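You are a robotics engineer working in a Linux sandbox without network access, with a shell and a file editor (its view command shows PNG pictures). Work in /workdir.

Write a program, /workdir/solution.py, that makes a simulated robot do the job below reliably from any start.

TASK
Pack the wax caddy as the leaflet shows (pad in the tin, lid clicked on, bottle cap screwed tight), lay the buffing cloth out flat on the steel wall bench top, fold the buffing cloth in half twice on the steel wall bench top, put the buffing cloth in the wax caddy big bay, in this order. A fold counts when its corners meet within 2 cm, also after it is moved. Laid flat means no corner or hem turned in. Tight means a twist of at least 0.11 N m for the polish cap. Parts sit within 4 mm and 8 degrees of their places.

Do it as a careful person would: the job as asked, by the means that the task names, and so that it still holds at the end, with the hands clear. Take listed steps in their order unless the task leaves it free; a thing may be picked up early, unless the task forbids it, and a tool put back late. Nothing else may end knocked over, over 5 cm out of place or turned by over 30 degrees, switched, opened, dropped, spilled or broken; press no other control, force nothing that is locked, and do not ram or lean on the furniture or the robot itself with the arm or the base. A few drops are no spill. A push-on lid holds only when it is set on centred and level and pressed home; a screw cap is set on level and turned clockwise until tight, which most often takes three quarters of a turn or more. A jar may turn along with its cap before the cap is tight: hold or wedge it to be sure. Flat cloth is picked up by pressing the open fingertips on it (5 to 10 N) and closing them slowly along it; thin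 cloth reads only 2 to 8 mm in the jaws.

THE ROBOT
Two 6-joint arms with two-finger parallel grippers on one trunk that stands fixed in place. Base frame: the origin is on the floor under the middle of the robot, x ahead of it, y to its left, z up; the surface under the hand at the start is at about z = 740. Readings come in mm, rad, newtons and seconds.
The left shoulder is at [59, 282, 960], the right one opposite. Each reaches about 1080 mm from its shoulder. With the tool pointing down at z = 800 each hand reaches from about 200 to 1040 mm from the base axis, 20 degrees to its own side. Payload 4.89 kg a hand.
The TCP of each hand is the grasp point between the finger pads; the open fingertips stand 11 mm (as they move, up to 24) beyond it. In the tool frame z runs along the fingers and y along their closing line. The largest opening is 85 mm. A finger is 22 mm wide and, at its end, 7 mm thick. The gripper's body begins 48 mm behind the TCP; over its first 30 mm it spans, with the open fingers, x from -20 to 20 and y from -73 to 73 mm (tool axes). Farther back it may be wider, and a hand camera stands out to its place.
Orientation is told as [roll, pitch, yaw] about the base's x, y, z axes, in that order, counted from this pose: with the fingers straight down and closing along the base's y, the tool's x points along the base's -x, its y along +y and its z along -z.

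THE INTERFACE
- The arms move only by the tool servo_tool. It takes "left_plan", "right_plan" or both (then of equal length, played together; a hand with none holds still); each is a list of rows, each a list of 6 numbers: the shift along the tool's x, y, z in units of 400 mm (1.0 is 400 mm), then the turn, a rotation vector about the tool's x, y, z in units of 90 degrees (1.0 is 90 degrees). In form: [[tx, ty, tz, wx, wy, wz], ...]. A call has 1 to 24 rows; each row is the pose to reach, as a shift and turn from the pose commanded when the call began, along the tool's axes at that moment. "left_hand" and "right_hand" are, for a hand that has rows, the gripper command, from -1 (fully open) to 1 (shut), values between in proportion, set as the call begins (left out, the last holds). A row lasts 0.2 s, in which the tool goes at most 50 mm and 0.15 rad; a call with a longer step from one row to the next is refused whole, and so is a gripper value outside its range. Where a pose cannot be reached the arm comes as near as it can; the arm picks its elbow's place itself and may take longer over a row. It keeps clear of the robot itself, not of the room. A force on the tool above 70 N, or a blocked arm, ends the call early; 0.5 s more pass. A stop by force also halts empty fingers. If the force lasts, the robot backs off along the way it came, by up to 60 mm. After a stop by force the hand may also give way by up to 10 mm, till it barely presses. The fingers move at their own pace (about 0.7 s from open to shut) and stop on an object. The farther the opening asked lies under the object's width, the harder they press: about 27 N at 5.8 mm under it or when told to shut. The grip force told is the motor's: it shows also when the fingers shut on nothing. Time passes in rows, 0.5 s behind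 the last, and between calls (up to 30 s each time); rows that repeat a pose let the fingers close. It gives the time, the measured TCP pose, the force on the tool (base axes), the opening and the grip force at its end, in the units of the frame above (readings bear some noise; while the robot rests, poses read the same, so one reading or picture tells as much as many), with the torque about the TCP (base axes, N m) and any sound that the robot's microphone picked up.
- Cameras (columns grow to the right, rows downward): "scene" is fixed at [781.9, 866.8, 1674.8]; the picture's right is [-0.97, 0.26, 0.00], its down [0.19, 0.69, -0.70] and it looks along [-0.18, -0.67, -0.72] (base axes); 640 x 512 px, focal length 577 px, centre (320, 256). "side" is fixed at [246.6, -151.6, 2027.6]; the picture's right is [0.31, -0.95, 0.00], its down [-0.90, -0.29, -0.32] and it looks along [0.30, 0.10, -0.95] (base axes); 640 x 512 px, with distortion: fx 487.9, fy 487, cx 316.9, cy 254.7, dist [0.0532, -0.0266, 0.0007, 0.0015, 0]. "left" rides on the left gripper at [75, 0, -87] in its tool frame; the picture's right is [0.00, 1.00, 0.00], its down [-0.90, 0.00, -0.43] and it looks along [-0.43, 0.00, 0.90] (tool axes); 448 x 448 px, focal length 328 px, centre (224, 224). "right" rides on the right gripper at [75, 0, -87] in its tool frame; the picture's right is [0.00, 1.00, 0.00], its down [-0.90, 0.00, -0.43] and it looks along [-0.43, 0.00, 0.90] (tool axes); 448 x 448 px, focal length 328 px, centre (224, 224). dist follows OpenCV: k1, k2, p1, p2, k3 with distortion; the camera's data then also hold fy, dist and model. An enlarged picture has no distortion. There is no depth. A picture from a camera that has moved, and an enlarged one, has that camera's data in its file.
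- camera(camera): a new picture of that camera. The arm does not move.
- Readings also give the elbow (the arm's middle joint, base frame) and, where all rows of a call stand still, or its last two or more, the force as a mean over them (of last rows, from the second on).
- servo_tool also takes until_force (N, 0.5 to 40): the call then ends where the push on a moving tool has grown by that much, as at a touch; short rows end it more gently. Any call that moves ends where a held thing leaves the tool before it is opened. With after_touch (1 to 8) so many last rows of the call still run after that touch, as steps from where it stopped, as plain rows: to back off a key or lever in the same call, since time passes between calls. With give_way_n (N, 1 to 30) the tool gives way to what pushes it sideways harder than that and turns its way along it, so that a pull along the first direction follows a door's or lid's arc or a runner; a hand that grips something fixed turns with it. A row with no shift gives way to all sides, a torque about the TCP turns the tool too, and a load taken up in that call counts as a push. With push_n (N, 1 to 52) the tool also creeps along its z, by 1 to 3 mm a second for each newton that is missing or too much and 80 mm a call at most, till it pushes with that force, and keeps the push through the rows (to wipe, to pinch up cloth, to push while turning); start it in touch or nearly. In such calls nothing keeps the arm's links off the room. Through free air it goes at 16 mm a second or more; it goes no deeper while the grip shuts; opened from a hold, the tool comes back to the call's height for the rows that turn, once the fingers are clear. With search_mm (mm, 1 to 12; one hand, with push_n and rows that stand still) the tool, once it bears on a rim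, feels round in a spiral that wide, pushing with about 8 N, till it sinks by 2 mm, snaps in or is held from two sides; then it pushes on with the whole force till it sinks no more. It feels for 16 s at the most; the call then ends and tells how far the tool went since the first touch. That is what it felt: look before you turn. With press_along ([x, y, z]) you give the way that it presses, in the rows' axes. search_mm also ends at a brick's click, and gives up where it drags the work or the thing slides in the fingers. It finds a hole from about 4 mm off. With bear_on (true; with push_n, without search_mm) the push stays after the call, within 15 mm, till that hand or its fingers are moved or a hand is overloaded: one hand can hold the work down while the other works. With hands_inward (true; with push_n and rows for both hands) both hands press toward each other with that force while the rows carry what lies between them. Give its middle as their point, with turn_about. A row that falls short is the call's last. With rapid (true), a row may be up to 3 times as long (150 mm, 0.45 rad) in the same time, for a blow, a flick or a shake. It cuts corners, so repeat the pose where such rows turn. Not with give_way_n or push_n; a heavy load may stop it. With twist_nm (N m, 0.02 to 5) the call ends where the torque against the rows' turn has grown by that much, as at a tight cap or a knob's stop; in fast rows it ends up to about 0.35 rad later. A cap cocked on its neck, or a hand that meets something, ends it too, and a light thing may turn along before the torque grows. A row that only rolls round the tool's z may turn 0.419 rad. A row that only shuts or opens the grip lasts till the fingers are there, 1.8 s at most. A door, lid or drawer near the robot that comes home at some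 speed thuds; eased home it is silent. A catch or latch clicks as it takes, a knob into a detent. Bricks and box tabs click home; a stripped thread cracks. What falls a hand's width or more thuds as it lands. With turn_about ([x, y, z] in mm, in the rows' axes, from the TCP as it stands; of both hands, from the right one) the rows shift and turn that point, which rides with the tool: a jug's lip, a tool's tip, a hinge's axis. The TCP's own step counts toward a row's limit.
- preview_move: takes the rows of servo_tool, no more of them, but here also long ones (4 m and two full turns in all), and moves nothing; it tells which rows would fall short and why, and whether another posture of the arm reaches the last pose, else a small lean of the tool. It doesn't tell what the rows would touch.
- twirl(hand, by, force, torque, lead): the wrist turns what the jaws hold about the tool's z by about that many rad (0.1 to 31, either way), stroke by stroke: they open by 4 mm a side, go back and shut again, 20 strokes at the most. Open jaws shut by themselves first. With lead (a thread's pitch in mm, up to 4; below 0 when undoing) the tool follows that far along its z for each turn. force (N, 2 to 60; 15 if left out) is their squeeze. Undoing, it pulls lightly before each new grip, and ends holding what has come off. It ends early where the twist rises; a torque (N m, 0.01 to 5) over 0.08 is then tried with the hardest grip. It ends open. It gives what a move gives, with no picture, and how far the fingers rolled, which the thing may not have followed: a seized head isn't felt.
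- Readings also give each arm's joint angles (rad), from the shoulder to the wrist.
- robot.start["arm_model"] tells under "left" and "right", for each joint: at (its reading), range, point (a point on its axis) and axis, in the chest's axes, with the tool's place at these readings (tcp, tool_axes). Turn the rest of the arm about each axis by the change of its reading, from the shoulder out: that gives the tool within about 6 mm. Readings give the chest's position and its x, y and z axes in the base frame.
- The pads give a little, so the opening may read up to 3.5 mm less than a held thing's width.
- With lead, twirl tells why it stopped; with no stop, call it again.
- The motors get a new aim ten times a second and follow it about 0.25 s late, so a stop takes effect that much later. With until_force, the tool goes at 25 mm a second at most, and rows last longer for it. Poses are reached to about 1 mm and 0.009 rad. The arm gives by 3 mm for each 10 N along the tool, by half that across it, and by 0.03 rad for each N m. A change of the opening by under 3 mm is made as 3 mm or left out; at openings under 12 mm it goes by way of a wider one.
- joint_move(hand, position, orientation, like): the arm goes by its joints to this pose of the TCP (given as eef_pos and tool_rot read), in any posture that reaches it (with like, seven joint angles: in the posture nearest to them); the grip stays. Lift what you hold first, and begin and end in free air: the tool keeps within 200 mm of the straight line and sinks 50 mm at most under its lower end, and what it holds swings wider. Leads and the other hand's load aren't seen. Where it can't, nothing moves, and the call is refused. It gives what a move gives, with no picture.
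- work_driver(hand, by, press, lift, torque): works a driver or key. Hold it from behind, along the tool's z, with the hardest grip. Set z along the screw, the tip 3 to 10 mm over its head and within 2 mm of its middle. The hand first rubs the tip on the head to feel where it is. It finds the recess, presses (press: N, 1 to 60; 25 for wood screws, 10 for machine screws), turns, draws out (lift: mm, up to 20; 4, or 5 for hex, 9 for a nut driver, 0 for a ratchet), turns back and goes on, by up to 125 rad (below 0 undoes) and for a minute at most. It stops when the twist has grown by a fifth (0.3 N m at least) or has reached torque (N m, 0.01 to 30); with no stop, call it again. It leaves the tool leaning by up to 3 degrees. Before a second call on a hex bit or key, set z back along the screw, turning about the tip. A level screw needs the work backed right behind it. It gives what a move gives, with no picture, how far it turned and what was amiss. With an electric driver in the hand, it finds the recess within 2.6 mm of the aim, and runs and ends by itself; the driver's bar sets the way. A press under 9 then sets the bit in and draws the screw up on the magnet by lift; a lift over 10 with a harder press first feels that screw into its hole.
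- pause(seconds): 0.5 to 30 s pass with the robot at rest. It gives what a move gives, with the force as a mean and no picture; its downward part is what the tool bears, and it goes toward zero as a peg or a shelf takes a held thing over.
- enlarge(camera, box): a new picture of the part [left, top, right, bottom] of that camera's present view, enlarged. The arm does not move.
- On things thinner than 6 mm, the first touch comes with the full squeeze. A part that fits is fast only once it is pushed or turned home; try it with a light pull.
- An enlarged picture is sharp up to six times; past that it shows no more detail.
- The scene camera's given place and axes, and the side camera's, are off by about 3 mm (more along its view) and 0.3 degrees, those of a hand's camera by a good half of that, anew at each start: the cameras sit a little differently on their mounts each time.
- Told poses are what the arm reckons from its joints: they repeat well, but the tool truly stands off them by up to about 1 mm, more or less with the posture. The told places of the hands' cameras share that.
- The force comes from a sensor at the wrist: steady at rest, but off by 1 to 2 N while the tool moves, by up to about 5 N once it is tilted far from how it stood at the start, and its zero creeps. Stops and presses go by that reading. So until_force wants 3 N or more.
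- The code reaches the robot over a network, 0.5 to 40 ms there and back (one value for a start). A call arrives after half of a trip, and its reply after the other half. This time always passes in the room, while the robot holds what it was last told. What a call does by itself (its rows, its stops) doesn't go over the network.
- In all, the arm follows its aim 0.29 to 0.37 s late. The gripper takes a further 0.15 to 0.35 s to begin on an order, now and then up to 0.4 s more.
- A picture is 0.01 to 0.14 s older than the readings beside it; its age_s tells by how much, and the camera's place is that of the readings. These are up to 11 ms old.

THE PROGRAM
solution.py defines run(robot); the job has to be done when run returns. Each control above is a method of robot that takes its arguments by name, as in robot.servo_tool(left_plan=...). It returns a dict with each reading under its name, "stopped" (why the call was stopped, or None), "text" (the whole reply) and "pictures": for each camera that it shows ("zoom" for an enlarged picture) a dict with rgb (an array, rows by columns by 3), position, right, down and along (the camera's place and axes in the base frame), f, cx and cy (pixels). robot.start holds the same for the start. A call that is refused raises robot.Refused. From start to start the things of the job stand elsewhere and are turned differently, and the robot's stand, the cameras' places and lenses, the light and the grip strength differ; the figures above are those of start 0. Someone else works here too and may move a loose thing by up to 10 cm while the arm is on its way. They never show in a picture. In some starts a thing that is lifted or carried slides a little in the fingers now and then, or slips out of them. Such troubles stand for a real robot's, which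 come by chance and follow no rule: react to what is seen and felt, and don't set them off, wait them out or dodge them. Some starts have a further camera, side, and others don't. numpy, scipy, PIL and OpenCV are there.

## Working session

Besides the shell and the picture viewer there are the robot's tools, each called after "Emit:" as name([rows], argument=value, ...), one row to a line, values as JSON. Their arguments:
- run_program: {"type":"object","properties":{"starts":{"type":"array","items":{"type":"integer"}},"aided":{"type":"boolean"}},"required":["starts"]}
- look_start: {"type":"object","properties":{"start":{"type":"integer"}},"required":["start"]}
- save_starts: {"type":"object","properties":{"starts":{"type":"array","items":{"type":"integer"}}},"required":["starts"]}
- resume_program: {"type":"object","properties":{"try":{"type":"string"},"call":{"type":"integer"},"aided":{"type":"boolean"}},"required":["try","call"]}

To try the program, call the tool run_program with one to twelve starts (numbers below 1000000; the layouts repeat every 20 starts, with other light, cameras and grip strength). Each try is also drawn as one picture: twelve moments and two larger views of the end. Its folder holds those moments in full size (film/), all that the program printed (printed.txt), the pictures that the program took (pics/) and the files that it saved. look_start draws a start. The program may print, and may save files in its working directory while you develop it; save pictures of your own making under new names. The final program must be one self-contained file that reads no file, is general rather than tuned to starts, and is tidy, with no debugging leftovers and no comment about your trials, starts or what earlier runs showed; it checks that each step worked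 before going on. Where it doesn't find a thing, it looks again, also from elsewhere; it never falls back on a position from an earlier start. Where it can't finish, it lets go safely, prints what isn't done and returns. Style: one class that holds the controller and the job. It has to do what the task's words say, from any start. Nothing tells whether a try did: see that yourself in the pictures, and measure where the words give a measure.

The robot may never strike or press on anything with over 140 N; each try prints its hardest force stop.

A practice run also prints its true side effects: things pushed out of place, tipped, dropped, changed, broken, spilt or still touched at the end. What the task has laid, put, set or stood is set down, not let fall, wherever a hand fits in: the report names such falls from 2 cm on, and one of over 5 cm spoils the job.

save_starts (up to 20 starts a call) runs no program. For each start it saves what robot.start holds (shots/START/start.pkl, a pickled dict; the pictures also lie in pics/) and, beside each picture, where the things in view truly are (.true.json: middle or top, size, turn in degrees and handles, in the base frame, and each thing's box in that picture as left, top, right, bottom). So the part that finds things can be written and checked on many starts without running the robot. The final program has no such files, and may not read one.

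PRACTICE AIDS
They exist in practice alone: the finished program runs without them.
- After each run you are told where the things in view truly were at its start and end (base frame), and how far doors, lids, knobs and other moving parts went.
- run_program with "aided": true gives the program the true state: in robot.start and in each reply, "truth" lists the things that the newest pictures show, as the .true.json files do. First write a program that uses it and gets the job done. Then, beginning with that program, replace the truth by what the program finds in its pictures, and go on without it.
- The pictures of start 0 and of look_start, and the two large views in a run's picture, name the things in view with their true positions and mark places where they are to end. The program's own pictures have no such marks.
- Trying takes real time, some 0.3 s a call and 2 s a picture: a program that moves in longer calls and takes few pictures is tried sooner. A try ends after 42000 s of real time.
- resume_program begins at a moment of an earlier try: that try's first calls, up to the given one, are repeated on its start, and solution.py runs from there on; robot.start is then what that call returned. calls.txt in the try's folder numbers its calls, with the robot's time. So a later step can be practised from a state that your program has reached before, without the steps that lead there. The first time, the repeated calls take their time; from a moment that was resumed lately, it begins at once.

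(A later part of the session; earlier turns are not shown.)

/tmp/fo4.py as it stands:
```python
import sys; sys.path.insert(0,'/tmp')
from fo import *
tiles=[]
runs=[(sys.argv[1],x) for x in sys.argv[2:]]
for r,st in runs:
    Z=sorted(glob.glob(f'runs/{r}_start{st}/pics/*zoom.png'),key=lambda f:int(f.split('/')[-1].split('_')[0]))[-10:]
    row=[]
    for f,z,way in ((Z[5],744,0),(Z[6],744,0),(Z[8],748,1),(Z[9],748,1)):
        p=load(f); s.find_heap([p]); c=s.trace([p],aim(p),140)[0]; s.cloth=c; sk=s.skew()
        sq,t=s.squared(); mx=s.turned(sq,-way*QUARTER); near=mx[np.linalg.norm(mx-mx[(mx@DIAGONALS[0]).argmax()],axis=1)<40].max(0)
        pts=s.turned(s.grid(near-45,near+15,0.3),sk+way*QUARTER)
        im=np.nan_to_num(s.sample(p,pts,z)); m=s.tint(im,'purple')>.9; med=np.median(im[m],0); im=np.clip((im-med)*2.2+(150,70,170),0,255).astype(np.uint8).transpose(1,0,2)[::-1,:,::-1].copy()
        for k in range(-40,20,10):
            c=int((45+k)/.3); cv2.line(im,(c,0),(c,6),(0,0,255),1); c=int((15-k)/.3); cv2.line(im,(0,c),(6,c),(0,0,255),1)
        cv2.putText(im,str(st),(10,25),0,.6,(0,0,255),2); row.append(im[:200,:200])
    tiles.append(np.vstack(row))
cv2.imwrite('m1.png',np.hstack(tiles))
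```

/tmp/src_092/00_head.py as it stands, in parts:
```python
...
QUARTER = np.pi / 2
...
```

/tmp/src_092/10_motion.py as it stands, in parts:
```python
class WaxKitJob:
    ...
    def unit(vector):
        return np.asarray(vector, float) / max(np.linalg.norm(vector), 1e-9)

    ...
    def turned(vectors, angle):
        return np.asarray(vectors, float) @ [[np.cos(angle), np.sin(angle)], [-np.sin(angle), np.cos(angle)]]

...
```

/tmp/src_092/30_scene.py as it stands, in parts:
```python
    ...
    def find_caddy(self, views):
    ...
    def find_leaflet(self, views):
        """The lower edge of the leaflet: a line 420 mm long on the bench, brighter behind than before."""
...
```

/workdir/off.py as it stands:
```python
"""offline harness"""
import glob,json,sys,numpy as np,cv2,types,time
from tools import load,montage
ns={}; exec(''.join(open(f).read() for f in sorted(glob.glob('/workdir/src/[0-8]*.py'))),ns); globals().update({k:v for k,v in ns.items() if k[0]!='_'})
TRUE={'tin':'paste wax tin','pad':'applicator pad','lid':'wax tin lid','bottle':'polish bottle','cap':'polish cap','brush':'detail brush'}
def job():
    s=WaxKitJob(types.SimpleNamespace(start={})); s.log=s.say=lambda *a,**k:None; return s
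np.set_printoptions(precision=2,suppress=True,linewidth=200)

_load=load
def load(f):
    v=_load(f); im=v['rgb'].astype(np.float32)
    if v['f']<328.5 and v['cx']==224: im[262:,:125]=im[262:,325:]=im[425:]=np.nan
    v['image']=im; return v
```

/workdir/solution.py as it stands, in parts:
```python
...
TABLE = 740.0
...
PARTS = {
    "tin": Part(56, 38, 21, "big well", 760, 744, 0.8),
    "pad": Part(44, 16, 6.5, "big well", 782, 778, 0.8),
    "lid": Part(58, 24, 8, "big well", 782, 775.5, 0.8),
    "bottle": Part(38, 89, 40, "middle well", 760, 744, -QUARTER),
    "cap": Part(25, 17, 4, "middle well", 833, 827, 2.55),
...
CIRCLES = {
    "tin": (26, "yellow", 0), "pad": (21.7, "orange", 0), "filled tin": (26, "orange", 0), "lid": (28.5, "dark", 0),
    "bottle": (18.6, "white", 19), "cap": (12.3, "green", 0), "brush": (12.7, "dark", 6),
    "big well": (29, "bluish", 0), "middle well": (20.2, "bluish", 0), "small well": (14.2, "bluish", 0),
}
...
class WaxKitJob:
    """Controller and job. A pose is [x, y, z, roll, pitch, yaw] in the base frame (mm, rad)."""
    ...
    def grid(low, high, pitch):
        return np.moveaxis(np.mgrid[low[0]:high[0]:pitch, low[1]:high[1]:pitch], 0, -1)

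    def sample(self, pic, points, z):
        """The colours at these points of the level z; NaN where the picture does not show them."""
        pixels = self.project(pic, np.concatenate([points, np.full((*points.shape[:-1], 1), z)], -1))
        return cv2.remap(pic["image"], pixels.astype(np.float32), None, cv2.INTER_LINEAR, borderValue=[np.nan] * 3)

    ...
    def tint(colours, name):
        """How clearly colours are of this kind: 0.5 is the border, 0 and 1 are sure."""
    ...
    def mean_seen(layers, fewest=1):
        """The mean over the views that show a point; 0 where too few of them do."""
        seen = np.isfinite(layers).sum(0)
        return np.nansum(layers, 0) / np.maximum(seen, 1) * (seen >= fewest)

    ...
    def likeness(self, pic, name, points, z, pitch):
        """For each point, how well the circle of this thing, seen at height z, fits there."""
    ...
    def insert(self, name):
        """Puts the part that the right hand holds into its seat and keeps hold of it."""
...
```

```bash
cd /workdir && cat > /tmp/r092.py <<'EOF'
import numpy as np
C={201:[[571,-316,751],[570,-320,745],[572,-324,758],[577,-312,753]],
202:[[632,-252,751],[628,-260,749],[629,-256,745],[625,-266,755]],
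203:[[576,-304,748],[575,-301,745],[584,-310,754],[587,-291,749]],
204:[[530,-253,749],[528,-257,747],[524,-270,755],[532,-252,750]],
205:[[626,-328,745],[616,-327,750],[625,-317,749],[624,-327,747]],
206:[[515,-331,746],[524,-326,752],[528,-317,747],[515,-328,747]],
207:[[655,-365,746],[666,-367,751],[668,-359,748],[657,-363,749]],
208:[[523,-198,745],[537,-204,762],[536,-192,755],[531,-199,747]],
209:[[575,-356,748],[574,-362,745],[577,-365,752],[585,-352,751]],
210:[[515,-311,745],[517,-311,752],[520,-304,748],[521,-310,747]]}
for k,c in C.items():
    c=np.array(c,float); print(k,'3D %.1f'%np.linalg.norm(c-c[:,None],axis=2).max(),'2D %.1f'%np.linalg.norm((c-c[:,None])[...,:2],axis=2).max(),np.ptp(c,axis=0))
EOF
python3 /tmp/r092.py; cat src/30_scene.py src/40_pack.py; sed -n 120,200p src/20_camera.py
```

```text
201 3D 13.9 2D 13.0 [ 7. 12. 13.]
202 3D 16.2 2D 15.7 [ 7. 14. 10.]
203 3D 19.9 2D 19.2 [12. 19.  9.]
204 3D 20.3 2D 19.7 [ 8. 18.  8.]
205 3D 13.5 2D 13.5 [10. 11.  5.]
206 3D 19.1 2D 19.1 [13. 14.  6.]
207 3D 14.5 2D 14.3 [13.  8.  5.]
208 3D 22.8 2D 15.2 [14. 12. 17.]
209 3D 16.0 2D 15.3 [11. 13.  7.]
210 3D 9.1 2D 8.6 [6. 7. 7.]

    # ------------------------------------------------- finding the parts and the caddy

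    @staticmethod
    def roundness(colours, radius):
        """For each point of a plan, how much of the circle round it (radius in cells) is an edge."""
        shade = cv2.GaussianBlur(np.log(colours + 25), (0, 0), 0.8)
        along_x, along_y = np.gradient(shade, axis=(0, 1))
        strength = (along_x ** 2 + along_y ** 2).sum(-1) + 0.004
        fields = [(along_x ** 2 - along_y ** 2).sum(-1) / strength, 2 * (along_x * along_y).sum(-1) / strength]
        x, y = np.mgrid[-int(radius + 4):int(radius + 4) + 1, -int(radius + 4):int(radius + 4) + 1]
        ring = np.exp(-(np.hypot(x, y) - radius) ** 2 / 2)
        kernels = [ring * wave(2 * np.arctan2(y, x)) / ring.sum() for wave in (np.cos, np.sin)]
        return sum(cv2.filter2D(np.nan_to_num(field), -1, kernel) for field, kernel in zip(fields, kernels))

    def likeness(self, pic, name, points, z, pitch):
        """For each point, how well the circle of this thing, seen at height z, fits there."""
        radius, colour = CIRCLES[name][:2]
        colours = self.sample(pic, points, z)
        size = 2 * int(0.55 * radius / pitch) + 1
        inside = cv2.blur(np.nan_to_num(self.tint(colours, colour)), (size, size))
        hidden = cv2.blur(np.isnan(colours[..., 0]).astype(np.float32), (2 * size, 2 * size)) > 0.12
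        return np.where(hidden, np.nan, self.roundness(colours, radius / pitch) * inside)

    def find_part(self, views, name, low, high):
        """Where several views agree that the part stands, or None."""
        points = self.grid(low, high, 1.8)
        z = TABLE + PARTS[name].height - CIRCLES[name][2]
        score = self.mean_seen([self.likeness(pic, name, points, z, 1.8) for pic in views], 2)
        for other, xy in self.loose.items():
            if other != name:
                score[np.linalg.norm(points - xy, axis=-1) < PARTS[other].width / 2 + 12] = 0
        back = self.turned(self.unit(self.leaflet[1] - self.leaflet[0]), -QUARTER)
        score[((points - self.leaflet[0]) @ back > 0) & (points[..., 1] < self.leaflet[1, 1] + 20)] = 0
        self.last = score, points  # dev
        return points.reshape(-1, 2)[score.argmax()] if score.max() > (0.28 if name == "bottle" else 0.4) else None

    def find_caddy(self, views):
        points = self.grid((300, -750), (1050, 50), 2.0)
        blue = self.mean_seen([self.tint(self.sample(pic, points, 770), "blue") for pic in views])
        border = points[tuple(self.outline(cv2.blur(blue, (3, 3)) > 0.6).T)]
        if len(border) < 300:
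            return False
        middle, sides, angle = cv2.minAreaRect(border.astype(np.float32))
        self.last = sides  # dev
        angle = self.wrap(np.radians(angle) + QUARTER * (sides[0] < sides[1]), np.pi)
        if np.abs(np.sort(sides) - (222, 300)).max() > 14:
            return False
        self.caddy = {name: middle + self.turned(place, angle) for name, place in CADDY.items()}
        return True

    def find_leaflet(self, views):
        """The lower edge of the leaflet: a line 420 mm long on the bench, brighter behind than before."""
        best = 0.3
        for angle in np.radians(np.arange(-16, 17, 2)):
            points = self.turned(self.grid((-230, -600), (230, 600), 3.0), angle) + (800, 0)
            steps = []
            for pic in views:
                colours = self.sample(pic, points, TABLE + 1)
                behind, before = np.roll(colours, -2, 0), np.roll(colours, 2, 0)
                rise = np.log((behind[..., 0] + 25) / (before[..., 0] + 25))
                steps.append(np.tanh(8 * rise) * self.tint(behind, "white"))
            score = cv2.blur(self.mean_seen(steps, 2), (140, 2))[4:-4, 70:-70]
            if score.max() > best:
                best, middle = score.max(), points[4:-4, 70:-70].reshape(-1, 2)[score.argmax()]
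                self.leaflet = middle + self.turned([[0, -210], [0, 210]], angle)
        self.last = best  # dev
        return best > 0.3

    def find_heap(self, views):
        points = self.grid((200, -600), (1050, 700), 2.0)
        purple = self.mean_seen([self.tint(self.sample(pic, points, TABLE + 10), "purple") for pic in views])
        border = points[tuple(self.outline(purple > 0.4).T)]
        if len(border) > 100:
            self.cloth = border
        return len(border) > 100

    def fit_circle(self, pic, name, xy, z):
        """The middle and radius of the thing's circle near xy in a close picture, or None."""
        radius = CIRCLES[name][0]
        points = self.grid(xy - radius - 22, xy + radius + 22, 0.7)
        score = np.nan_to_num(self.likeness(pic, name, points, z, 0.7))
        score[np.linalg.norm(points - xy, axis=-1) > 16] = 0
        self.last = score.max()  # dev
        if score.max() < 0.15:
            return None
        circle = np.array([*points.reshape(-1, 2)[score.argmax()], radius])
        rays = np.stack([wave(np.linspace(0, 2 * np.pi, 120, endpoint=False)) for wave in (np.cos, np.sin)], -1)
        for band in (1.8, 1.0):
            radii = circle[2] + np.arange(-band - 0.6, band + 0.6, 0.1)
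            shade = np.log(self.sample(pic, circle[:2] + rays[:, None] * radii[:, None], z) + 25)
            slope = np.linalg.norm(ndimage.gaussian_filter(shade, (0.7, 1.5, 0), (0, 1, 0)), axis=-1)[:, 6:-6]
            seen = np.isfinite(slope).all(1)
            edge = circle[:2] + rays[seen] * radii[6:-6][slope[seen].argmax(1), None]
            circle = least_squares(lambda c: np.linalg.norm(edge - c[:2], axis=1) - c[2], circle,
                                   loss="cauchy", f_scale=0.2).x
        return circle

    def centre(self, hand, name, xy, top):
        """Measures where a round thing under the hand's camera is; None if it is not there."""
        self.note(self.robot.pause(seconds=0.5))
        z = top - CIRCLES[name][2]
        circle = self.fit_circle(self.picture(hand, [*xy, z], 52), name, xy, z)
        self.log("centre", name, xy, circle, round(float(self.last), 2), self.true_at(name))  # dev
        if circle is None:
            return None
        return circle[:2] - self.turned(self.lens_error[hand], self.pose(hand)[5])

    def calibrate(self):
        """Finds how the right camera sits: its error changes sign when the hand turns half round."""
        seen = []
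        for yaw in (QUARTER, -QUARTER):
            self.travel("right", self.overhead(self.caddy["middle well"], 760, yaw))
            seen.append(self.centre("right", "middle well", self.caddy["middle well"], 760))
        if any(xy is None for xy in seen) or np.linalg.norm(seen[0] - seen[1]) > 12:
            return False
        self.lens_error["right"] += self.turned((seen[0] - seen[1]) / 2, -QUARTER)
        self.shift_caddy((seen[0] + seen[1]) / 2 - self.caddy["middle well"])
        return True

    def shift_caddy(self, shift):
        self.caddy = {name: xy + shift for name, xy in self.caddy.items()}

    def survey(self, names):
        """Looks over the whole bench with both hand cameras for the fixed things and these parts."""
        for height in (520, 470, 580):
            self.fly({hand: self.detour(hand, self.at(PARKED[hand], 1100, 0.0), 900) for hand in HANDS},
                     dict.fromkeys(HANDS, 85))
            views = []
            for x, y in ((420, 480), (680, 480), (680, 320), (420, 320), (420, 140), (680, 140)):
                self.fly({"left": [self.eye((x, y), height, (-40, 0))],
                          "right": [self.eye((x, y - 530), height, (-40, 0))]})
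                views += [self.picture(hand) for hand in HANDS]
            if self.find_caddy(views) and self.find_leaflet(views) and self.find_heap(views):
                break
        else:
            raise Unfinished("the caddy, the leaflet or the cloth was not found")
        for name in names:
            self.update_part(views, name, (230, -560), (920, 640))
        self.log("survey", self.caddy["bay"], self.leaflet.ravel(), self.loose)  # dev

    def update_part(self, views, name, low, high):
        xy = self.find_part(views, name, low, high)
        self.loose.pop(name, None)
        if xy is not None:
            self.loose[name] = xy

    def look_again(self, hand, name):
        """Looks from three sides for a part that is not where it was thought to be."""
        self.say("look again " + name, [hand])  # dev
        xy = self.loose[name]
        views = []
        for offset in ((-170, 0), (-70, -110), (-70, 110)):
            self.travel(hand, self.eye(xy, 440, offset), 85)
            views.append(self.picture(hand))
        self.update_part(views, name, xy - 200, xy + 200)
        self.log("found", self.loose.get(name), self.T.get(TRUE[name]))  # dev

    # ------------------------------------------------------------ handling parts

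    def obstacles(self, skip=None):
        """Upright cylinders (x, y, radius, top) round what stands on the bench."""
        found = [[*xy, PARTS[name].width / 2, TABLE + PARTS[name].height]
                 for name, xy in self.loose.items() if name != skip]
        found += [[*self.caddy[part.well], part.width / 2, part.seat + part.height]
                  for part in map(PARTS.get, self.packed)]
        found += [[*xy, 8, TABLE + 35] for xy in self.cloth[::8] if skip != "cloth"]
        found += [[*(self.caddy["bay"] + (x, y)), 8, 770]
                  for x in range(-105, 186, 29) for y in range(-105, 106, 21) if abs(x) > 104 or abs(y) > 104]
        back = self.turned(self.unit(self.leaflet[1] - self.leaflet[0]), -QUARTER)
        found += [[*(foot + back * depth), 8, TABLE + 20 + depth * 2.75]
                  for foot in np.linspace(*self.leaflet, 30) for depth in range(0, 100, 12)]
        return np.array(found)

    def gaps(self, pose, opening, obstacles, load=None):
        """The level and the upright gaps between the parts of an upright hand and the obstacles."""
        hand = [[0, 0, 42, 48], [-80, 0, 28, 62], [42, 0, 22, 62], [0, 0, 65, 150]]
        for side in (-1, 1):
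            hand += [[0, side * (opening / 2 + 2), 11, -24], [0, side * (opening / 2 + 13), 14, 12],
                     [0, side * (40 + opening / 6), 20, 35]]
        if load:
            hand.append([0, 0, PARTS[load].width / 2, -self.grip_height(load, 0)])
        hand = np.array(hand, float)
        apart = np.linalg.norm(pose[:2] + self.turned(hand[:, None, :2], pose[5]) - obstacles[:, :2], axis=2)
        return apart - hand[:, 2:3] - obstacles[:, 2], pose[2] + hand[:, 3:] - obstacles[:, 3]

    def free_pose(self, hand, pose_at, opening, skip, wish):
        """Of the poses that pose_at gives for each yaw, one that is clear, in reach and near the wished yaw."""
        obstacles = self.obstacles(skip)

        def merit(pose):
            return (min(25, np.maximum(*self.gaps(pose, opening, obstacles)).min()) - 3 * abs(pose[5] - wish)
                    - max(0, self.stretch(hand, pose) - REACH - 30)
                    - 100 * max(0, abs(pose[5] - self.heading(hand, pose)) - 2.6))
        return max((pose_at(yaw) for yaw in np.radians(np.arange(-135, 136, 15))), key=merit)

    def holds(self, hand, name):
        return abs(self.opening(hand) - PARTS[name].width + 2) < 4.5

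    def grip_height(self, name, foot):
        return foot + PARTS[name].bite + self.tip(PARTS[name].width)

    def pick(self, hand, name, wish):
        """Takes a part from where it was last seen, at a yaw near wish; False if it is not reached or not held."""
        part = PARTS[name]
        top, opening = TABLE + part.height, part.width + 16
        view = self.free_pose(hand, lambda yaw: self.overhead(self.loose[name], top, yaw), opening, name, wish)
        self.travel(hand, view, opening)
        xy = self.centre(hand, name, self.loose[name], top)
        if xy is None:
            return False
        self.loose[name] = xy
        height = self.grip_height(name, TABLE)
        grasp = self.free_pose(hand, lambda yaw: self.at(xy, height, yaw), opening, name, view[5])
        hover, z = self.at(xy, top + 15 + self.tip(opening), grasp[5]), top - CIRCLES[name][2]
        self.move(hand, self.at(xy, view[2], grasp[5]), hover, hold=1)
        if not self.arrived({hand: hover}, 6) or self.fit_circle(self.picture(hand, [*xy, z], 52), name, xy, z) is None:
            return False
        self.move(hand, grasp, step=5, until_force=5)
        if self.pose(hand)[2] > grasp[2] + 5:
            return False
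        self.stand({hand: 0})
        self.say("gripped " + name + self.in_hand(hand, name), [hand])  # dev
        if self.holds(hand, name):
            self.move(hand, self.raised(hand, grasp[2] + 14), step=10)
        else:
            self.stand({hand: opening})
        return self.holds(hand, name)

    def carry(self, hand, name, goal):
        """Brings the held part to the goal, no higher than what is in the way asks; False if it is lost."""
        corners = [self.pose(hand), *self.detour(hand, goal, 0)]
        path = np.array([row for start, end in zip(corners, corners[1:])
                         for row in [start, *self.between({hand: start}, {hand: end}, 30, 0.3)[hand][:-1]]] + [goal])
        obstacles = self.obstacles(name)
        needed = []
        for pose in path:
            level, upright = self.gaps(self.at(pose, 0, pose[5]), PARTS[name].width, obstacles, name)
            needed.append(np.max(18 - upright[level < 18], initial=self.grip_height(name, TABLE + 14)))
        needed[-1] = max(needed[-1], goal[2])
        rows = np.arange(len(path))
        path[:, 2] = (np.array(needed) - 20 * np.maximum(0, np.abs(rows - rows[:, None]) - 1)).max(1)
        reply = self.move(hand, *path, goal, step=40, turn=0.32, hold=1, rapid=True, slips=0)
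        self.say("carried %s top %d" % (name, path[:, 2].max()), [hand])  # dev
        self.loose[name] = self.pose(hand)[:2]
        return self.holds(hand, name) and not reply["stopped"]

    def lower(self, hand, pose):
        """Sinks gently toward the pose till the held part bears; tells how far above the pose that is."""
        self.move(hand, pose - [0, 0, 3, 0, 0, 0], step=2.5, until_force=4)
        self.say("lowered gap %.1f" % (self.pose(hand)[2] - pose[2]), [hand])  # dev
        return self.pose(hand)[2] - pose[2]

    def let_go(self, hand, name, margin=6):
        """Takes the load off the held part, opens a little and rises."""
        load = self.force(hand)[2]
        if load > 6:
            self.move(hand, self.pose(hand) + [0, 0, 0.3 * (load - 3), 0, 0, 0])
        self.stand({hand: PARTS[name].width + margin})
        self.move(hand, self.pose(hand) + [0, 0, PARTS[name].height - PARTS[name].bite + 12, 0, 0, 0], step=15)

    def free_spot(self, name):
        """A clear place on the bench that both hands reach."""
        obstacles = self.obstacles(name)

        def merit(xy):
            gap = (np.linalg.norm(obstacles[:, :2] - xy, axis=1) - obstacles[:, 2]).min()
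            return (min(gap, 115) - 0.05 * np.linalg.norm(xy - self.loose[name]) - max(0, 340 - xy[0])
                    - sum(max(0, self.stretch(hand, xy) - REACH + 110) for hand in HANDS))
        return max(self.caddy["bay"] + self.grid((-270, 215), (60, 520), 15).reshape(-1, 2), key=merit)

    def set_down(self, hand, name):
        """Stands the held part on a clear place of the bench."""
        spot = self.free_spot(name)
        rest = self.free_pose(hand, lambda yaw: self.at(spot, self.grip_height(name, TABLE), yaw),
                              PARTS[name].width + 10, name, self.pose(hand)[5])
        if self.carry(hand, name, rest + [0, 0, 16, 0, 0, 0]):
            self.lower(hand, rest)
            self.let_go(hand, name, 10)
        elif self.holds(hand, name):
            raise Unfinished(f"the hand was stopped while it carried the {name}")
        else:
            self.look_again(hand, name)

    def uncover(self, xy):
        """Draws the cloth a little away from a point."""
        middle = self.cloth.mean(0)
        away = self.unit(middle - xy)
        yaw = self.wrap(self.bearing(away), np.pi)
        self.park("right")
        if self.pinch({"left": (middle + 15 * away, yaw)}, [20]):
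            self.move("left", self.raised("left", 785), self.at(middle + 80 * away, 785, yaw), step=15)
            self.stand({"left": 45})
        self.move("left", self.raised("left", 880))

    def fetch(self, name):
        """Ends with the part in the right hand; the left one brings it nearer if need be."""
        pulls = misses = 0
        for _ in range(14):
            if name not in self.loose:
                self.survey([name])
            xy = self.loose.get(name, self.cloth.mean(0) - 100)
            covered = np.linalg.norm(self.cloth - xy, axis=1).min() < PARTS[name].width / 2 + 2
            if pulls < 2 and (covered or name not in self.loose):
                self.log("uncover", name, xy)  # dev
                self.uncover(xy)
                self.loose.pop(name, None)
                pulls += 1
            if name not in self.loose:
                continue
            ways = [("right", -QUARTER), *((hand, self.heading(hand, xy)) for hand in HANDS)]
            ways = [way for way in ways if self.stretch(way[0], xy) < REACH] or [ways[1]]
            hand, wish = ways[misses // 2 % len(ways)]
            self.park(OTHER[hand])
            if not self.pick(hand, name, wish):
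                self.look_again(hand, name)
                misses += 1
            elif hand == "left":
                self.set_down(hand, name)
                misses = 0
            else:
                return
        raise Unfinished(f"the {name} could not be found or picked up")

    # ------------------------------------------------------------------- packing

    def sag(self, name):
        """How far the held part has slid down (or up) in the fingers, felt on the floor of the bay."""
        floor = self.at(self.caddy["bay"], self.grip_height(name, 744), self.pose("right")[5])
        if not self.carry("right", name, floor + [0, 0, 18, 0, 0, 0]):
            return 0.0
        sag = self.lower("right", floor)
        self.move("right", self.pose("right") + [0, 0, 25, 0, 0, 0], step=15)
        return sag

    def insert(self, name):
        """Puts the part that the right hand holds into its seat and keeps hold of it."""
        part = PARTS[name]
        below = {"pad": "tin", "lid": "filled tin", "cap": "bottle"}.get(name, part.well)
        depth = part.mouth - part.seat
        sag = self.sag(name) if name in ("lid", "cap") else 0
        seated = {"lid": 3, "cap": 1}.get(name, max(9, depth - 3.5))
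        for _ in range(2):
            if not (self.holds("right", name)
                    and self.carry("right", name, self.overhead(self.caddy[part.well], part.mouth, -QUARTER))):
                return False
            xy = self.centre("right", below, self.caddy[part.well], part.mouth)
            if xy is None:
                return False
            self.shift_caddy(xy - self.caddy[part.well])
            seat = self.at(xy, self.grip_height(name, part.seat) + sag, part.yaw)
            view = self.pose("right")
            self.move("right", self.at(view, view[2], part.yaw), self.at(xy, view[2], part.yaw),
                      seat + [0, 0, depth + 14, 0, 0, 0], step=30, turn=0.3, hold=1, rapid=True)
            gap = self.lower("right", seat)
            if gap < seated or not self.holds("right", name):
                return self.holds("right", name)
            self.play({"right": [self.pose("right")] * 2}, push_n=10, search_mm=4)
            self.say("searched gap %.1f" % (self.pose("right")[2] - seat[2]), ["right"])  # dev
            if self.pose("right")[2] - seat[2] < min(max(gap - depth + 5, 3), seated):
                return self.holds("right", name)
            if name == "cap":
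                self.move("right", self.pose("right") + [0, 0, 1, 0, 0, 0.2])
            self.move("right", self.raised("right", seat[2] + depth + 20), step=8)
        return False

    def sits(self, name):
        """Tells whether the part is seen in its place."""
        part = PARTS[name]
        top = part.seat + part.height
        aside = self.at(self.caddy[part.well] - (0, 65), 880, self.pose("right")[5])
        self.fly({"right": [self.raised("right", 880), aside, self.overhead(self.caddy[part.well], top, -QUARTER)]})
        xy = self.centre("right", name, self.caddy[part.well], top)
        return xy is not None and np.linalg.norm(xy - self.caddy[part.well]) < 7

    def pack(self, name):
        for _ in range(4):
            self.fetch(name)
            if not self.insert(name):
                if self.holds("right", name):
                    self.set_down("right", name)
                    self.survey([name])
                else:
                    self.look_again("right", name)
                continue
            if name == "cap":
                self.screw(self.pose("right")[5] - self.heading("right", self.pose("right")) + 2.6, 7)
            self.let_go("right", name)
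            if self.sits(name):
                self.packed.append(name)
                del self.loose[name]
                return
            self.look_again("right", name)
        raise Unfinished(f"the {name} would not go into its place")

    def touch_top(self, name, top, yaw):
        """Rests the shut fingertips of the right hand on the top of a packed part."""
        xy, view = self.caddy[PARTS[name].well], self.pose("right")
        self.fly({"right": [self.at(view, max(view[2], top + 45), yaw), self.at(xy, top + 45, yaw)]}, {"right": 0})
        self.move("right", self.at(xy, top + 33, yaw))
        self.move("right", self.at(xy, top + 20, yaw), step=2.5, until_force=4)

    def press_lid(self):
        """Presses the lid till it clicks; a lid that takes the hardest push and lies low is home too."""
        self.touch_top("lid", 800, PARTS["lid"].yaw)
        for push in (30, 48):
            clicked = "heard: snap" in self.stand({"right": 0}, rows=6, push_n=push)["text"]
            self.say("pressed lid", ["right"])  # dev
            if clicked:
                break
        low = self.pose("right")[2] < 824
        self.move("right", self.raised("right", 860), step=10)
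        if not (clicked or low):
            raise Unfinished("the lid did not click on")

    def screw(self, by, push):
        """Turns the pressing right hand clockwise, easing off what pushes it sideways; gives the twist."""
        ease = np.clip(0.15 * self.force("right")[:2], -1.5, 1.5)
        self.move("right", self.pose("right") + [*ease, 0, 0, 0, -by], push_n=push)
        self.log("screwed %.2f" % self.pose("right")[5], self.state["right_wrist_torque"][2], self.force("right"))  # dev
        return self.state["right_wrist_torque"][2]

    def tighten_cap(self):
        """Turns the started cap with the fingertips, whose push keeps the bottle from turning along."""
        for _ in range(3):
            self.touch_top("cap", 841, self.heading("right", self.caddy["middle well"]) + 2.7)
            self.stand({"right": 0}, rows=3, push_n=48)
            twists = [0.0]
            while len(twists) < 14 and sum(twists[-2:]) < 0.36:
                twists.append(self.screw(0.41, 48))
            self.move("right", self.raised("right", 890), step=10)
            if sum(twists[-2:]) >= 0.36:
                return
        raise Unfinished("the cap did not come tight")

    def pack_caddy(self):
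        self.survey(PARTS)
        if not self.calibrate():
            self.survey([])
            self.calibrate()
        for name in PARTS:
            self.pack(name)
            if name == "lid":
                self.press_lid()
            if name == "cap":
                self.tighten_cap()
            print(f"The {name} is packed.")
```

View /workdir/runs/092_start211/film.png

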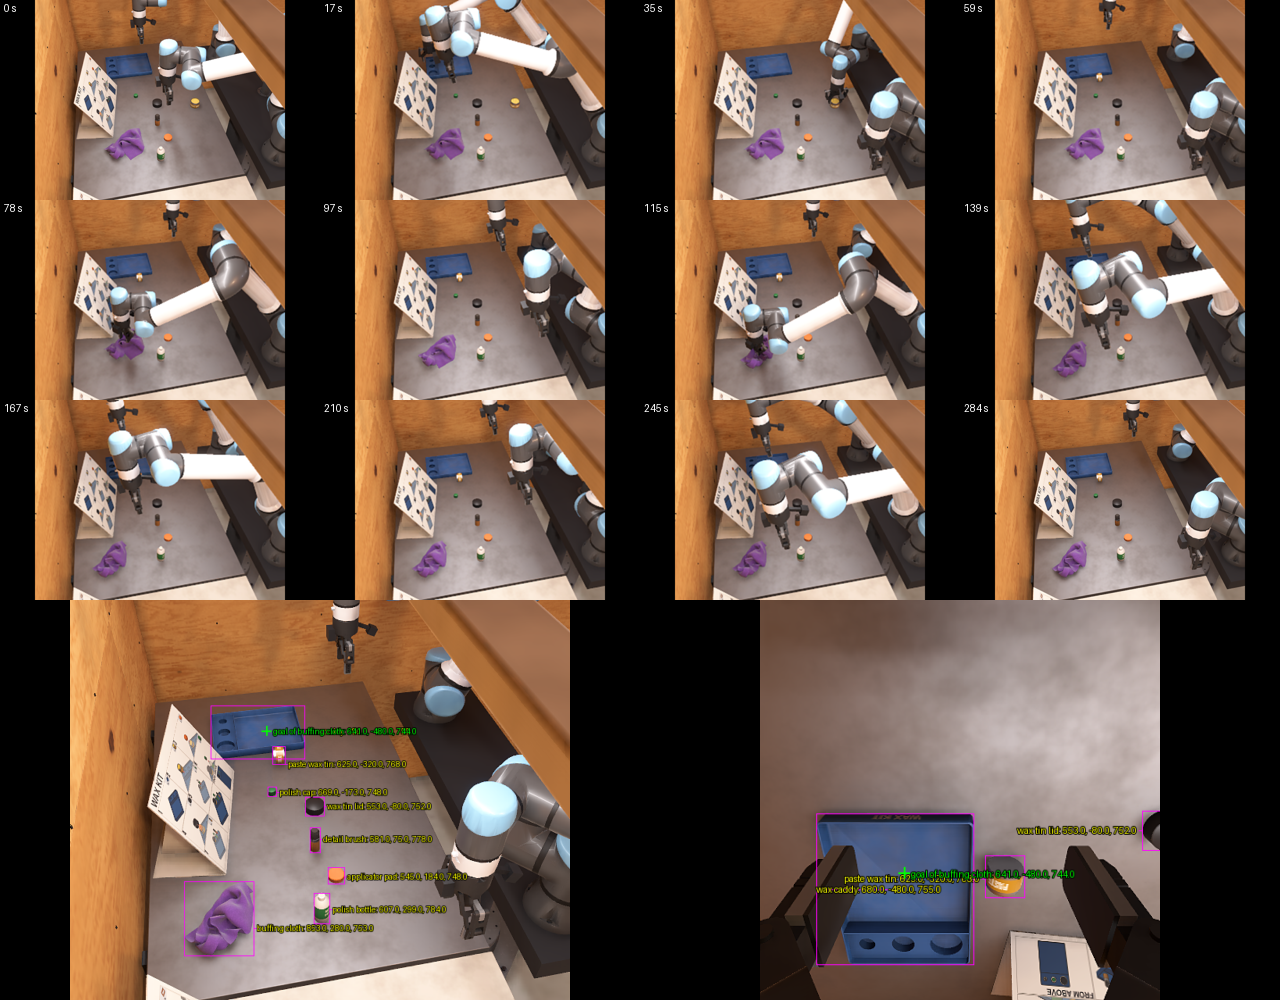

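View /workdir/runs/092_start200/film.png

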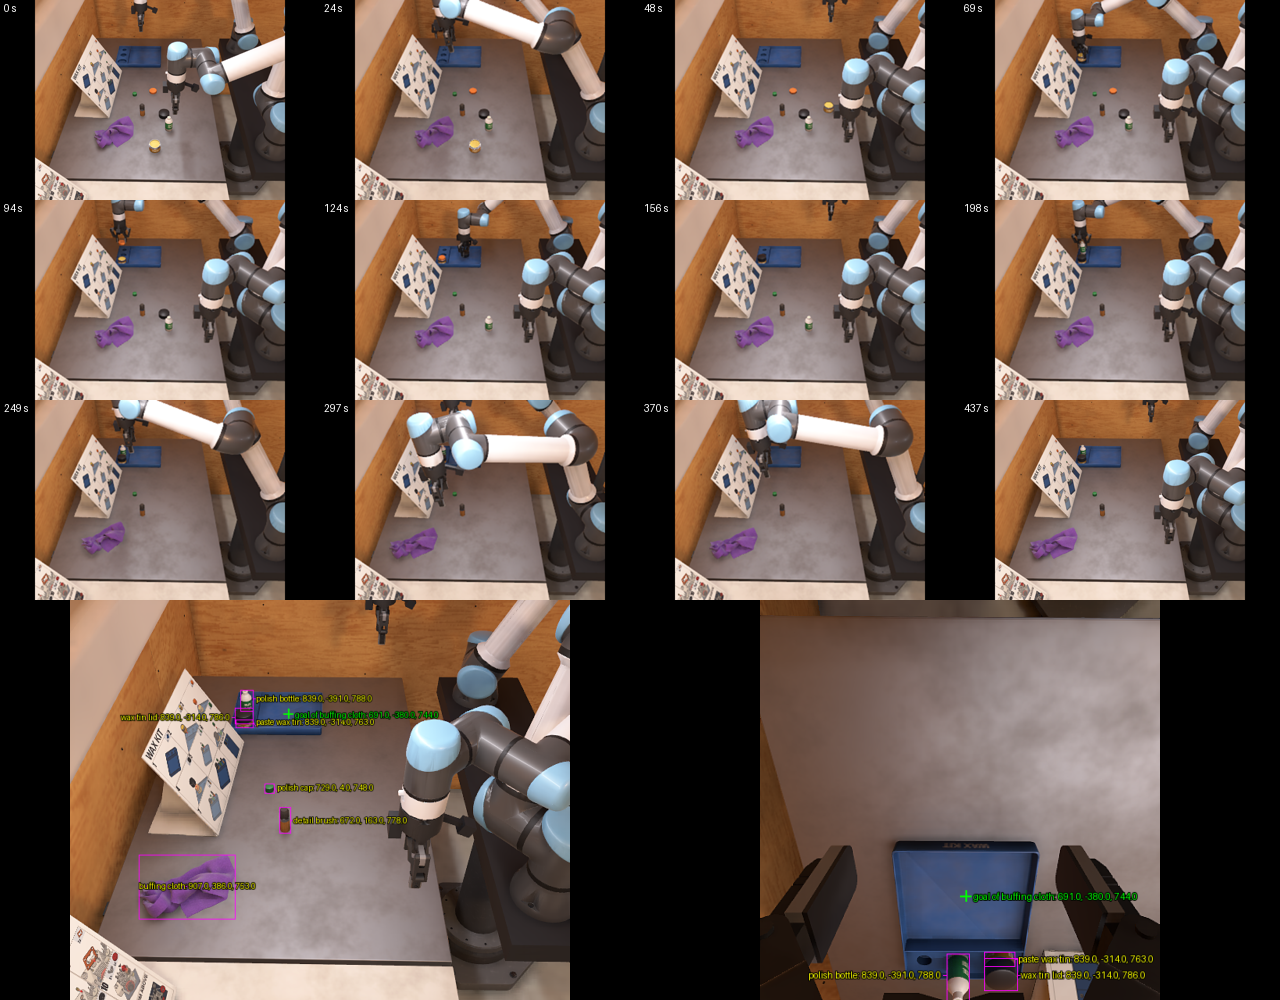

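```bash
cd /workdir && ls runs/092_start200/pics | head -30; sed -n 25,75p runs/092_start211/calls.txt | cut -c1-220; cat t_survey.py | head -40
```

```text
000_left.json
000_left.png
000_right.json
000_right.png
000_scene.json
000_scene.png
000_side.json
000_side.png
003_left.json
003_left.png
004_right.json
004_right.png
007_left.json
007_left.png
008_right.json
008_right.png
010_left.json
010_left.png
011_right.json
011_right.png
013_left.json
013_left.png
014_right.json
014_right.png
016_left.json
016_left.png
018_right.json
018_right.png
020_left.json
020_left.png
25 22.8 s pause
26 22.8 s enlarge
27 25.6 s servo_tool
28 28.5 s servo_tool
29 29.5 s pause
30 29.5 s enlarge
31 31.2 s servo_tool
32 31.2 s enlarge
33 33.0 s servo_tool
34 34.9 s servo_tool
35 36.0 s servo_tool
36 38.6 s servo_tool
37 40.9 s servo_tool
38 40.9 s camera
39 42.1 s servo_tool
40 42.1 s camera
41 43.4 s servo_tool
42 43.4 s camera
43 45.5 s servo_tool
44 46.5 s pause
45 46.5 s enlarge
46 48.2 s servo_tool
47 48.2 s enlarge
48 50.0 s servo_tool
49 52.1 s servo_tool
50 53.1 s servo_tool
51 56.6 s servo_tool
52 58.7 s servo_tool
53 58.7 s camera
54 59.9 s servo_tool
55 59.9 s camera
56 61.2 s servo_tool
57 61.2 s camera
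58 62.7 s servo_tool
59 64.3 s servo_tool
60 64.3 s camera
61 64.3 s camera
62 66.0 s servo_tool
63 66.0 s camera
64 66.0 s camera
65 67.4 s servo_tool
66 67.4 s camera
67 67.5 s camera
68 68.9 s servo_tool
69 68.9 s camera
70 68.9 s camera
71 70.4 s servo_tool
72 70.4 s camera
73 70.4 s camera
74 71.8 s servo_tool
75 71.8 s camera
from off import *
for d in sorted(glob.glob(sys.argv[1] if len(sys.argv)>1 else 'runs/018_*')):
    V=[load(f) for f in sorted(glob.glob(d+'/p*_survey_*.png'))[:8]]; T=V[-1]['known']; s=job(); t0=time.time()
    ok=s.find_caddy(V); o=f"{d[-2:]} cad {ok} {np.round(s.last)} {np.round(s.caddy['big well']-np.array(T['wax caddy']['centre'][:2])-[111,65.5]) if ok else ''}"
    s.find_leaflet(V); L=T['leaflet']; a=np.radians(L['yaw']+90); tr=np.array(L['centre'][:2])+s.turned([[-96.5,-210],[-96.5,210]],a)
    o+=f" leaf {s.last:.2f} {np.round(s.leaflet-tr).ravel().astype(int)} heap {s.find_heap(V)}"
    for n in ('tin','pad','lid','bottle','brush','cap'):
        xy=s.find_part(V,n,(240,-560),(920,620)); sc,P=s.last; t=np.array(T[TRUE[n]]['centre'][:2]); near=np.linalg.norm(P-t,axis=-1)<12
        if xy is not None: s.loose[n]=xy
        o+=f" | {n[:3]} {sc[near].max():.2f}/{sc[~near].max():.2f} {np.linalg.norm(xy-t) if xy is not None else -1:.0f}"
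    print(o,'%.1f'%(time.time()-t0))
```

```bash
cd /workdir && cat > /tmp/sv.py <<'EOF'
import sys,glob,json,re,cv2,numpy as np,os,importlib
sys.path.insert(0,'/workdir')
from solution import *
np.set_printoptions(precision=2,suppress=True,linewidth=220)
def load(f):
    d=json.load(open(f[:-4]+'.json')); p={k:np.array(d[k]) for k in('position','right','down','along','f','cx','cy')}; im=cv2.imread(f)[:,:,::-1].astype(np.float32)
    if 'zoom' not in f: im[262:, :125] = im[262:, 325:] = im[425:] = np.nan
    p['image']=im; p['d']=d; p['file']=f; return p
def hands(d):
    return sorted([f for f in glob.glob(d+'/pics/*.png') if re.search(r'_(left|right)\.png',f) and not os.path.basename(f).startswith('000')],key=lambda f:int(os.path.basename(f).split('_')[0]))
def job():
    s=WaxKitJob.__new__(WaxKitJob); s.loose={}; s.packed=[]; s.caddy={}; return s
def scores(s,V,name,low=(230,-560),high=(920,640)):
    points=s.grid(low,high,1.8); z=TABLE+PARTS[name].height-CIRCLES[name][2]
    return s.mean_seen([s.likeness(pic,name,points,z,1.8) for pic in V],2),points
EOF
cat > /tmp/sv1.py <<'EOF'
import sys; sys.path.insert(0,'/tmp')
from sv import *
d='runs/092_start200'; V=[load(f) for f in hands(d)[:12]]; s=job()
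sc,P=scores(s,V,'cap'); t=np.array([729,4]); near=np.linalg.norm(P-t,axis=-1)<12; print(sc[near].max(),sc[~near].max())
tiles=[]
for p in V:
    pts=s.grid(t-30,t+30,.3); im=s.sample(p,pts,757); 
    l=s.likeness(p,'cap',s.grid(t-40,t+40,1.8),757,1.8)
    c=im[90:110,90:110].reshape(-1,3).mean(0); print(p['file'][-14:],p['position'].round(),np.nanmax(l) if np.isfinite(l).any() else None,c,s.tint(c,'green'))
    if np.isfinite(c).all(): tiles.append(np.nan_to_num(im)[:,:,::-1].astype(np.uint8))
cv2.imwrite('m1.png',np.hstack(tiles))
EOF
python3 /tmp/sv1.py
```

```text
0.3867547909418742 0.15355698267618814
s/003_left.png [ 380.  480. 1261.] None [nan nan nan] nan
/004_right.png [ 379.  -51. 1260.] 0.692449 [ 73.29 141.28  78.97] 1.0
s/007_left.png [ 640.  480. 1259.] None [nan nan nan] nan
/008_right.png [ 634.  -53. 1260.] 0.76551354 [ 72.99 113.63  70.46] 1.0
s/010_left.png [ 639.  319. 1261.] 0.6766846 [ 65.51 116.2   62.7 ] 1.0
/011_right.png [ 640. -211. 1259.] 0.68700457 [ 81.5  130.97  82.9 ] 1.0
s/013_left.png [ 380.  323. 1261.] None [nan nan nan] nan
/014_right.png [ 379. -211. 1261.] None [nan nan nan] nan
s/016_left.png [ 381.  140. 1261.] 0.6791739 [ 77.97 144.63  80.89] 1.0
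/018_right.png [ 380. -391. 1260.] None [nan nan nan] nan
s/020_left.png [ 640.  141. 1262.] 0.79334533 [ 70.69 119.84  69.49] 1.0
/021_right.png [ 639. -389. 1260.] None [nan nan nan] nan
```

View /workdir/m1.png

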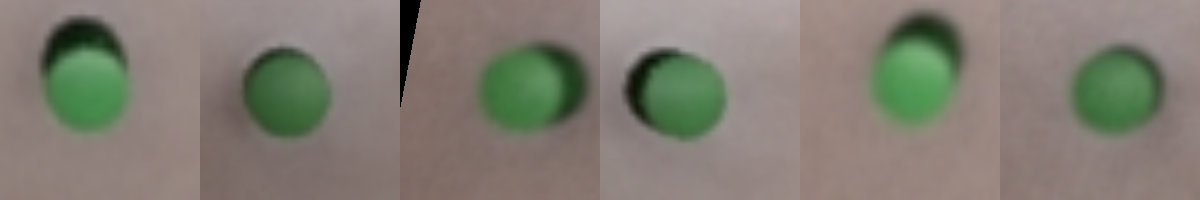

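```bash
cd /workdir && cat > /tmp/sl.py <<'EOF'
import glob,re
for d in sorted(glob.glob('runs/058_*')+glob.glob('runs/059_*')+glob.glob('runs/070_*')+glob.glob('runs/071_*')+glob.glob('runs/092_*')):
    try: L=[l.split() for l in open(d+'/calls.txt')]
    except Exception as e: continue
    q=''.join({'servo_tool':'s','camera':'c','enlarge':'e','pause':'p'}.get(l[3],'?') for l in L if len(l)>3)
    ev=[(m.start(),len(m.group(1))) for m in re.finditer(r'e(s*)scscsc(?!c)',q)]
    print(d[5:],[(int(L[i][0]),n) for i,n in ev], len(re.findall(r'(?:scc){6}',q)))
EOF
python3 /tmp/sl.py
```

```text
058_start152 [] 1
058_start153 [] 1
058_start154 [(136, 0)] 1
058_start155 [(113, 4)] 1
058_start156 [] 1
058_start157 [(32, 0), (43, 1), (55, 1), (67, 1), (79, 1), (91, 1), (103, 1), (115, 1), (127, 1), (139, 1)] 1
058_start158 [(32, 4)] 1
058_start159 [] 1
058_start160 [] 1
058_start161 [] 1
058_start162 [(32, 4), (78, 4), (93, 0), (122, 4)] 1
058_start163 [(53, 4)] 1
059_start164 [(32, 4)] 1
059_start165 [] 1
059_start166 [] 1
059_start167 [] 3
059_start168 [(45, 4), (156, 4)] 1
059_start169 [(69, 0)] 1
059_start170 [(136, 0)] 1
059_start171 [] 2
059_start172 [(51, 0)] 1
059_start173 [] 1
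059_start174 [] 1
059_start175 [] 1
070_start176 [] 1
070_start177 [(115, 0)] 1
070_start178 [] 1
070_start179 [(71, 0)] 1
070_start180 [] 1
070_start181 [] 1
070_start182 [(143, 0)] 2
070_start183 [(54, 0)] 1
070_start184 [] 1
070_start185 [] 1
070_start186 [] 1
070_start187 [(176, 0)] 3
071_start188 [] 1
071_start189 [(98, 4), (190, 4), (205, 4)] 1
071_start190 [] 1
071_start191 [] 1
071_start192 [] 1
071_start193 [] 1
071_start194 [(129, 0)] 1
071_start195 [(32, 4)] 1
071_start196 [(32, 0)] 1
071_start197 [] 1
071_start198 [(69, 0)] 1
071_start199 [(51, 0)] 1
092_start200 [] 15
092_start201 [] 1
092_start202 [(32, 4)] 1
092_start203 [] 1
092_start204 [(52, 0)] 1
092_start205 [] 1
092_start206 [] 1
092_start207 [] 3
092_start208 [] 3
092_start209 [] 1
092_start210 [] 1
092_start211 [(32, 4), (47, 4)] 15
```

```bash
cd /workdir && cat > /tmp/sv2.py <<'EOF'
import sys; sys.path.insert(0,'/tmp')
from sv import *
import pickle
out={}
D=sorted(glob.glob('runs/059_*')+glob.glob('runs/070_*')+glob.glob('runs/071_*')+glob.glob('runs/092_*'))
for d in D:
    V=[load(f) for f in hands(d)[:12]]; s=job(); s.find_caddy(V); s.find_leaflet(V); line=d[5:]
    points=s.grid((230,-560),(920,640),1.8); back=s.turned(s.unit(s.leaflet[1]-s.leaflet[0]),-QUARTER)
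    off=((points-s.leaflet[0])@back>0)&(points[...,1]<s.leaflet[1,1]+20)
    for name in PARTS:
        z=TABLE+PARTS[name].height-CIRCLES[name][2]
        L=[s.likeness(pic,name,points,z,1.8) for pic in V]; line+=' |'+name[:3]
        for k in (1,3,5):
            M=[np.where(np.isnan(l),np.nan,ndimage.maximum_filter(np.nan_to_num(l),k)) for l in L]
            sc=s.mean_seen(M,2); sc[off]=0
            for o,xy in s.loose.items(): sc[np.linalg.norm(points-xy,axis=-1)<PARTS[o].width/2+12]=0
            xy=points.reshape(-1,2)[sc.argmax()]; far=np.linalg.norm(points-xy,axis=-1)>20
            out[d,name,k]=(sc.max(),sc[far].max(),xy); line+=' %.2f/%.2f'%(sc.max(),sc[far].max())
        s.loose[name]=out[d,name,3][2]
    print(line,flush=True)
pickle.dump(out,open('/tmp/sv2.pkl','wb'))
for name in PARTS:
    for k in (1,3,5):
        a=np.array([out[d,name,k][:2] for d in D]); print(name,k,'peak lowest',np.sort(a[:,0])[:5],'false highest',np.sort(a[:,1])[-5:], 'moved',max(np.linalg.norm(out[d,name,k][2]-out[d,name,1][2]) for d in D).round(1))
EOF
time python3 /tmp/sv2.py | tail -18
```

```text
tin 1 peak lowest [0.51 0.53 0.54 0.55 0.55] false highest [0.1  0.1  0.1  0.11 0.13] moved 0.0
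tin 3 peak lowest [0.52 0.56 0.59 0.59 0.59] false highest [0.15 0.16 0.17 0.17 0.18] moved 5.7
tin 5 peak lowest [0.53 0.56 0.59 0.6  0.61] false highest [0.22 0.24 0.26 0.26 0.27] moved 7.4
pad 1 peak lowest [0.61 0.63 0.63 0.68 0.69] false highest [0.12 0.12 0.14 0.14 0.15] moved 0.0
pad 3 peak lowest [0.68 0.72 0.72 0.74 0.77] false highest [0.12 0.12 0.16 0.16 0.16] moved 4.0
pad 5 peak lowest [0.68 0.72 0.74 0.77 0.78] false highest [0.17 0.17 0.17 0.18 0.2 ] moved 5.1
lid 1 peak lowest [0.56 0.58 0.6  0.61 0.63] false highest [0.23 0.24 0.24 0.27 0.28] moved 0.0
lid 3 peak lowest [0.64 0.68 0.68 0.68 0.69] false highest [0.25 0.26 0.26 0.28 0.29] moved 4.0
lid 5 peak lowest [0.65 0.68 0.69 0.7  0.7 ] false highest [0.3  0.3  0.31 0.31 0.35] moved 5.4
bottle 1 peak lowest [0.32 0.37 0.37 0.37 0.38] false highest [0.22 0.23 0.24 0.25 0.29] moved 0.0
bottle 3 peak lowest [0.39 0.4  0.43 0.43 0.43] false highest [0.24 0.24 0.25 0.29 0.3 ] moved 3.6
bottle 5 peak lowest [0.4  0.4  0.43 0.44 0.44] false highest [0.25 0.26 0.28 0.32 0.34] moved 6.5
cap 1 peak lowest [0.1  0.1  0.1  0.39 0.54] false highest [0.04 0.04 0.06 0.06 0.06] moved 0.0
cap 3 peak lowest [0.15 0.15 0.17 0.58 0.64] false highest [0.06 0.07 0.07 0.08 0.12] moved 4.0
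cap 5 peak lowest [0.19 0.2  0.22 0.68 0.7 ] false highest [0.11 0.12 0.12 0.15 0.18] moved 8.0
brush 1 peak lowest [0.49 0.51 0.51 0.51 0.52] false highest [0.23 0.24 0.24 0.24 0.24] moved 0.0
brush 3 peak lowest [0.53 0.58 0.59 0.6  0.6 ] false highest [0.25 0.25 0.25 0.25 0.26] moved 4.0
brush 5 peak lowest [0.53 0.6  0.61 0.61 0.62] false highest [0.26 0.26 0.26 0.27 0.27] moved 5.7
real	3m13.964s
user	3m15.740s
sys	0m1.958s
```

```bash
cd /workdir && python3 - <<'EOF'
p='src/30_scene.py'
s=open(p).read()
s=s.replace('''        """Where several views agree that the part stands, or None."""''','''        """Where several views agree, within the cameras' errors, that the part stands; or None."""''')
s=s.replace('''        score = self.mean_seen([self.likeness(pic, name, points, z, 1.8) for pic in views], 2)
''','''        scores = [self.likeness(pic, name, points, z, 1.8) for pic in views]
        score = cv2.blur(self.mean_seen([0 * one + ndimage.maximum_filter(np.nan_to_num(one), 3) for one in scores], 2),
                         (3, 3))
''')
s=s.replace('(0.28 if name == "bottle" else 0.4)','(0.31 if name == "bottle" else 0.4)')
open(p,'w').write(s)
EOF
python3 /tmp/fo4.py 092 201 202 203 204 206 207 208 209; grep -h "measures" runs/07[01]_*/printed.txt | awk '{print $5,$7,$11}' | tr '\n' ';'
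```

```text
155 153 12;153 153 12;153 156 15;153 153 16;152 153 15;155 151 13;155 156 16;153 158 14;155 153 6;155 154 9;155 155 8;152 160 16;162 153 22;157 153 16;154 153 10;153 152 7;153 154 10;156 156 15;154 157 14;155 153 14;152 154 17;155 152 11;152 155 13;154 154 15;152 152 12;
```

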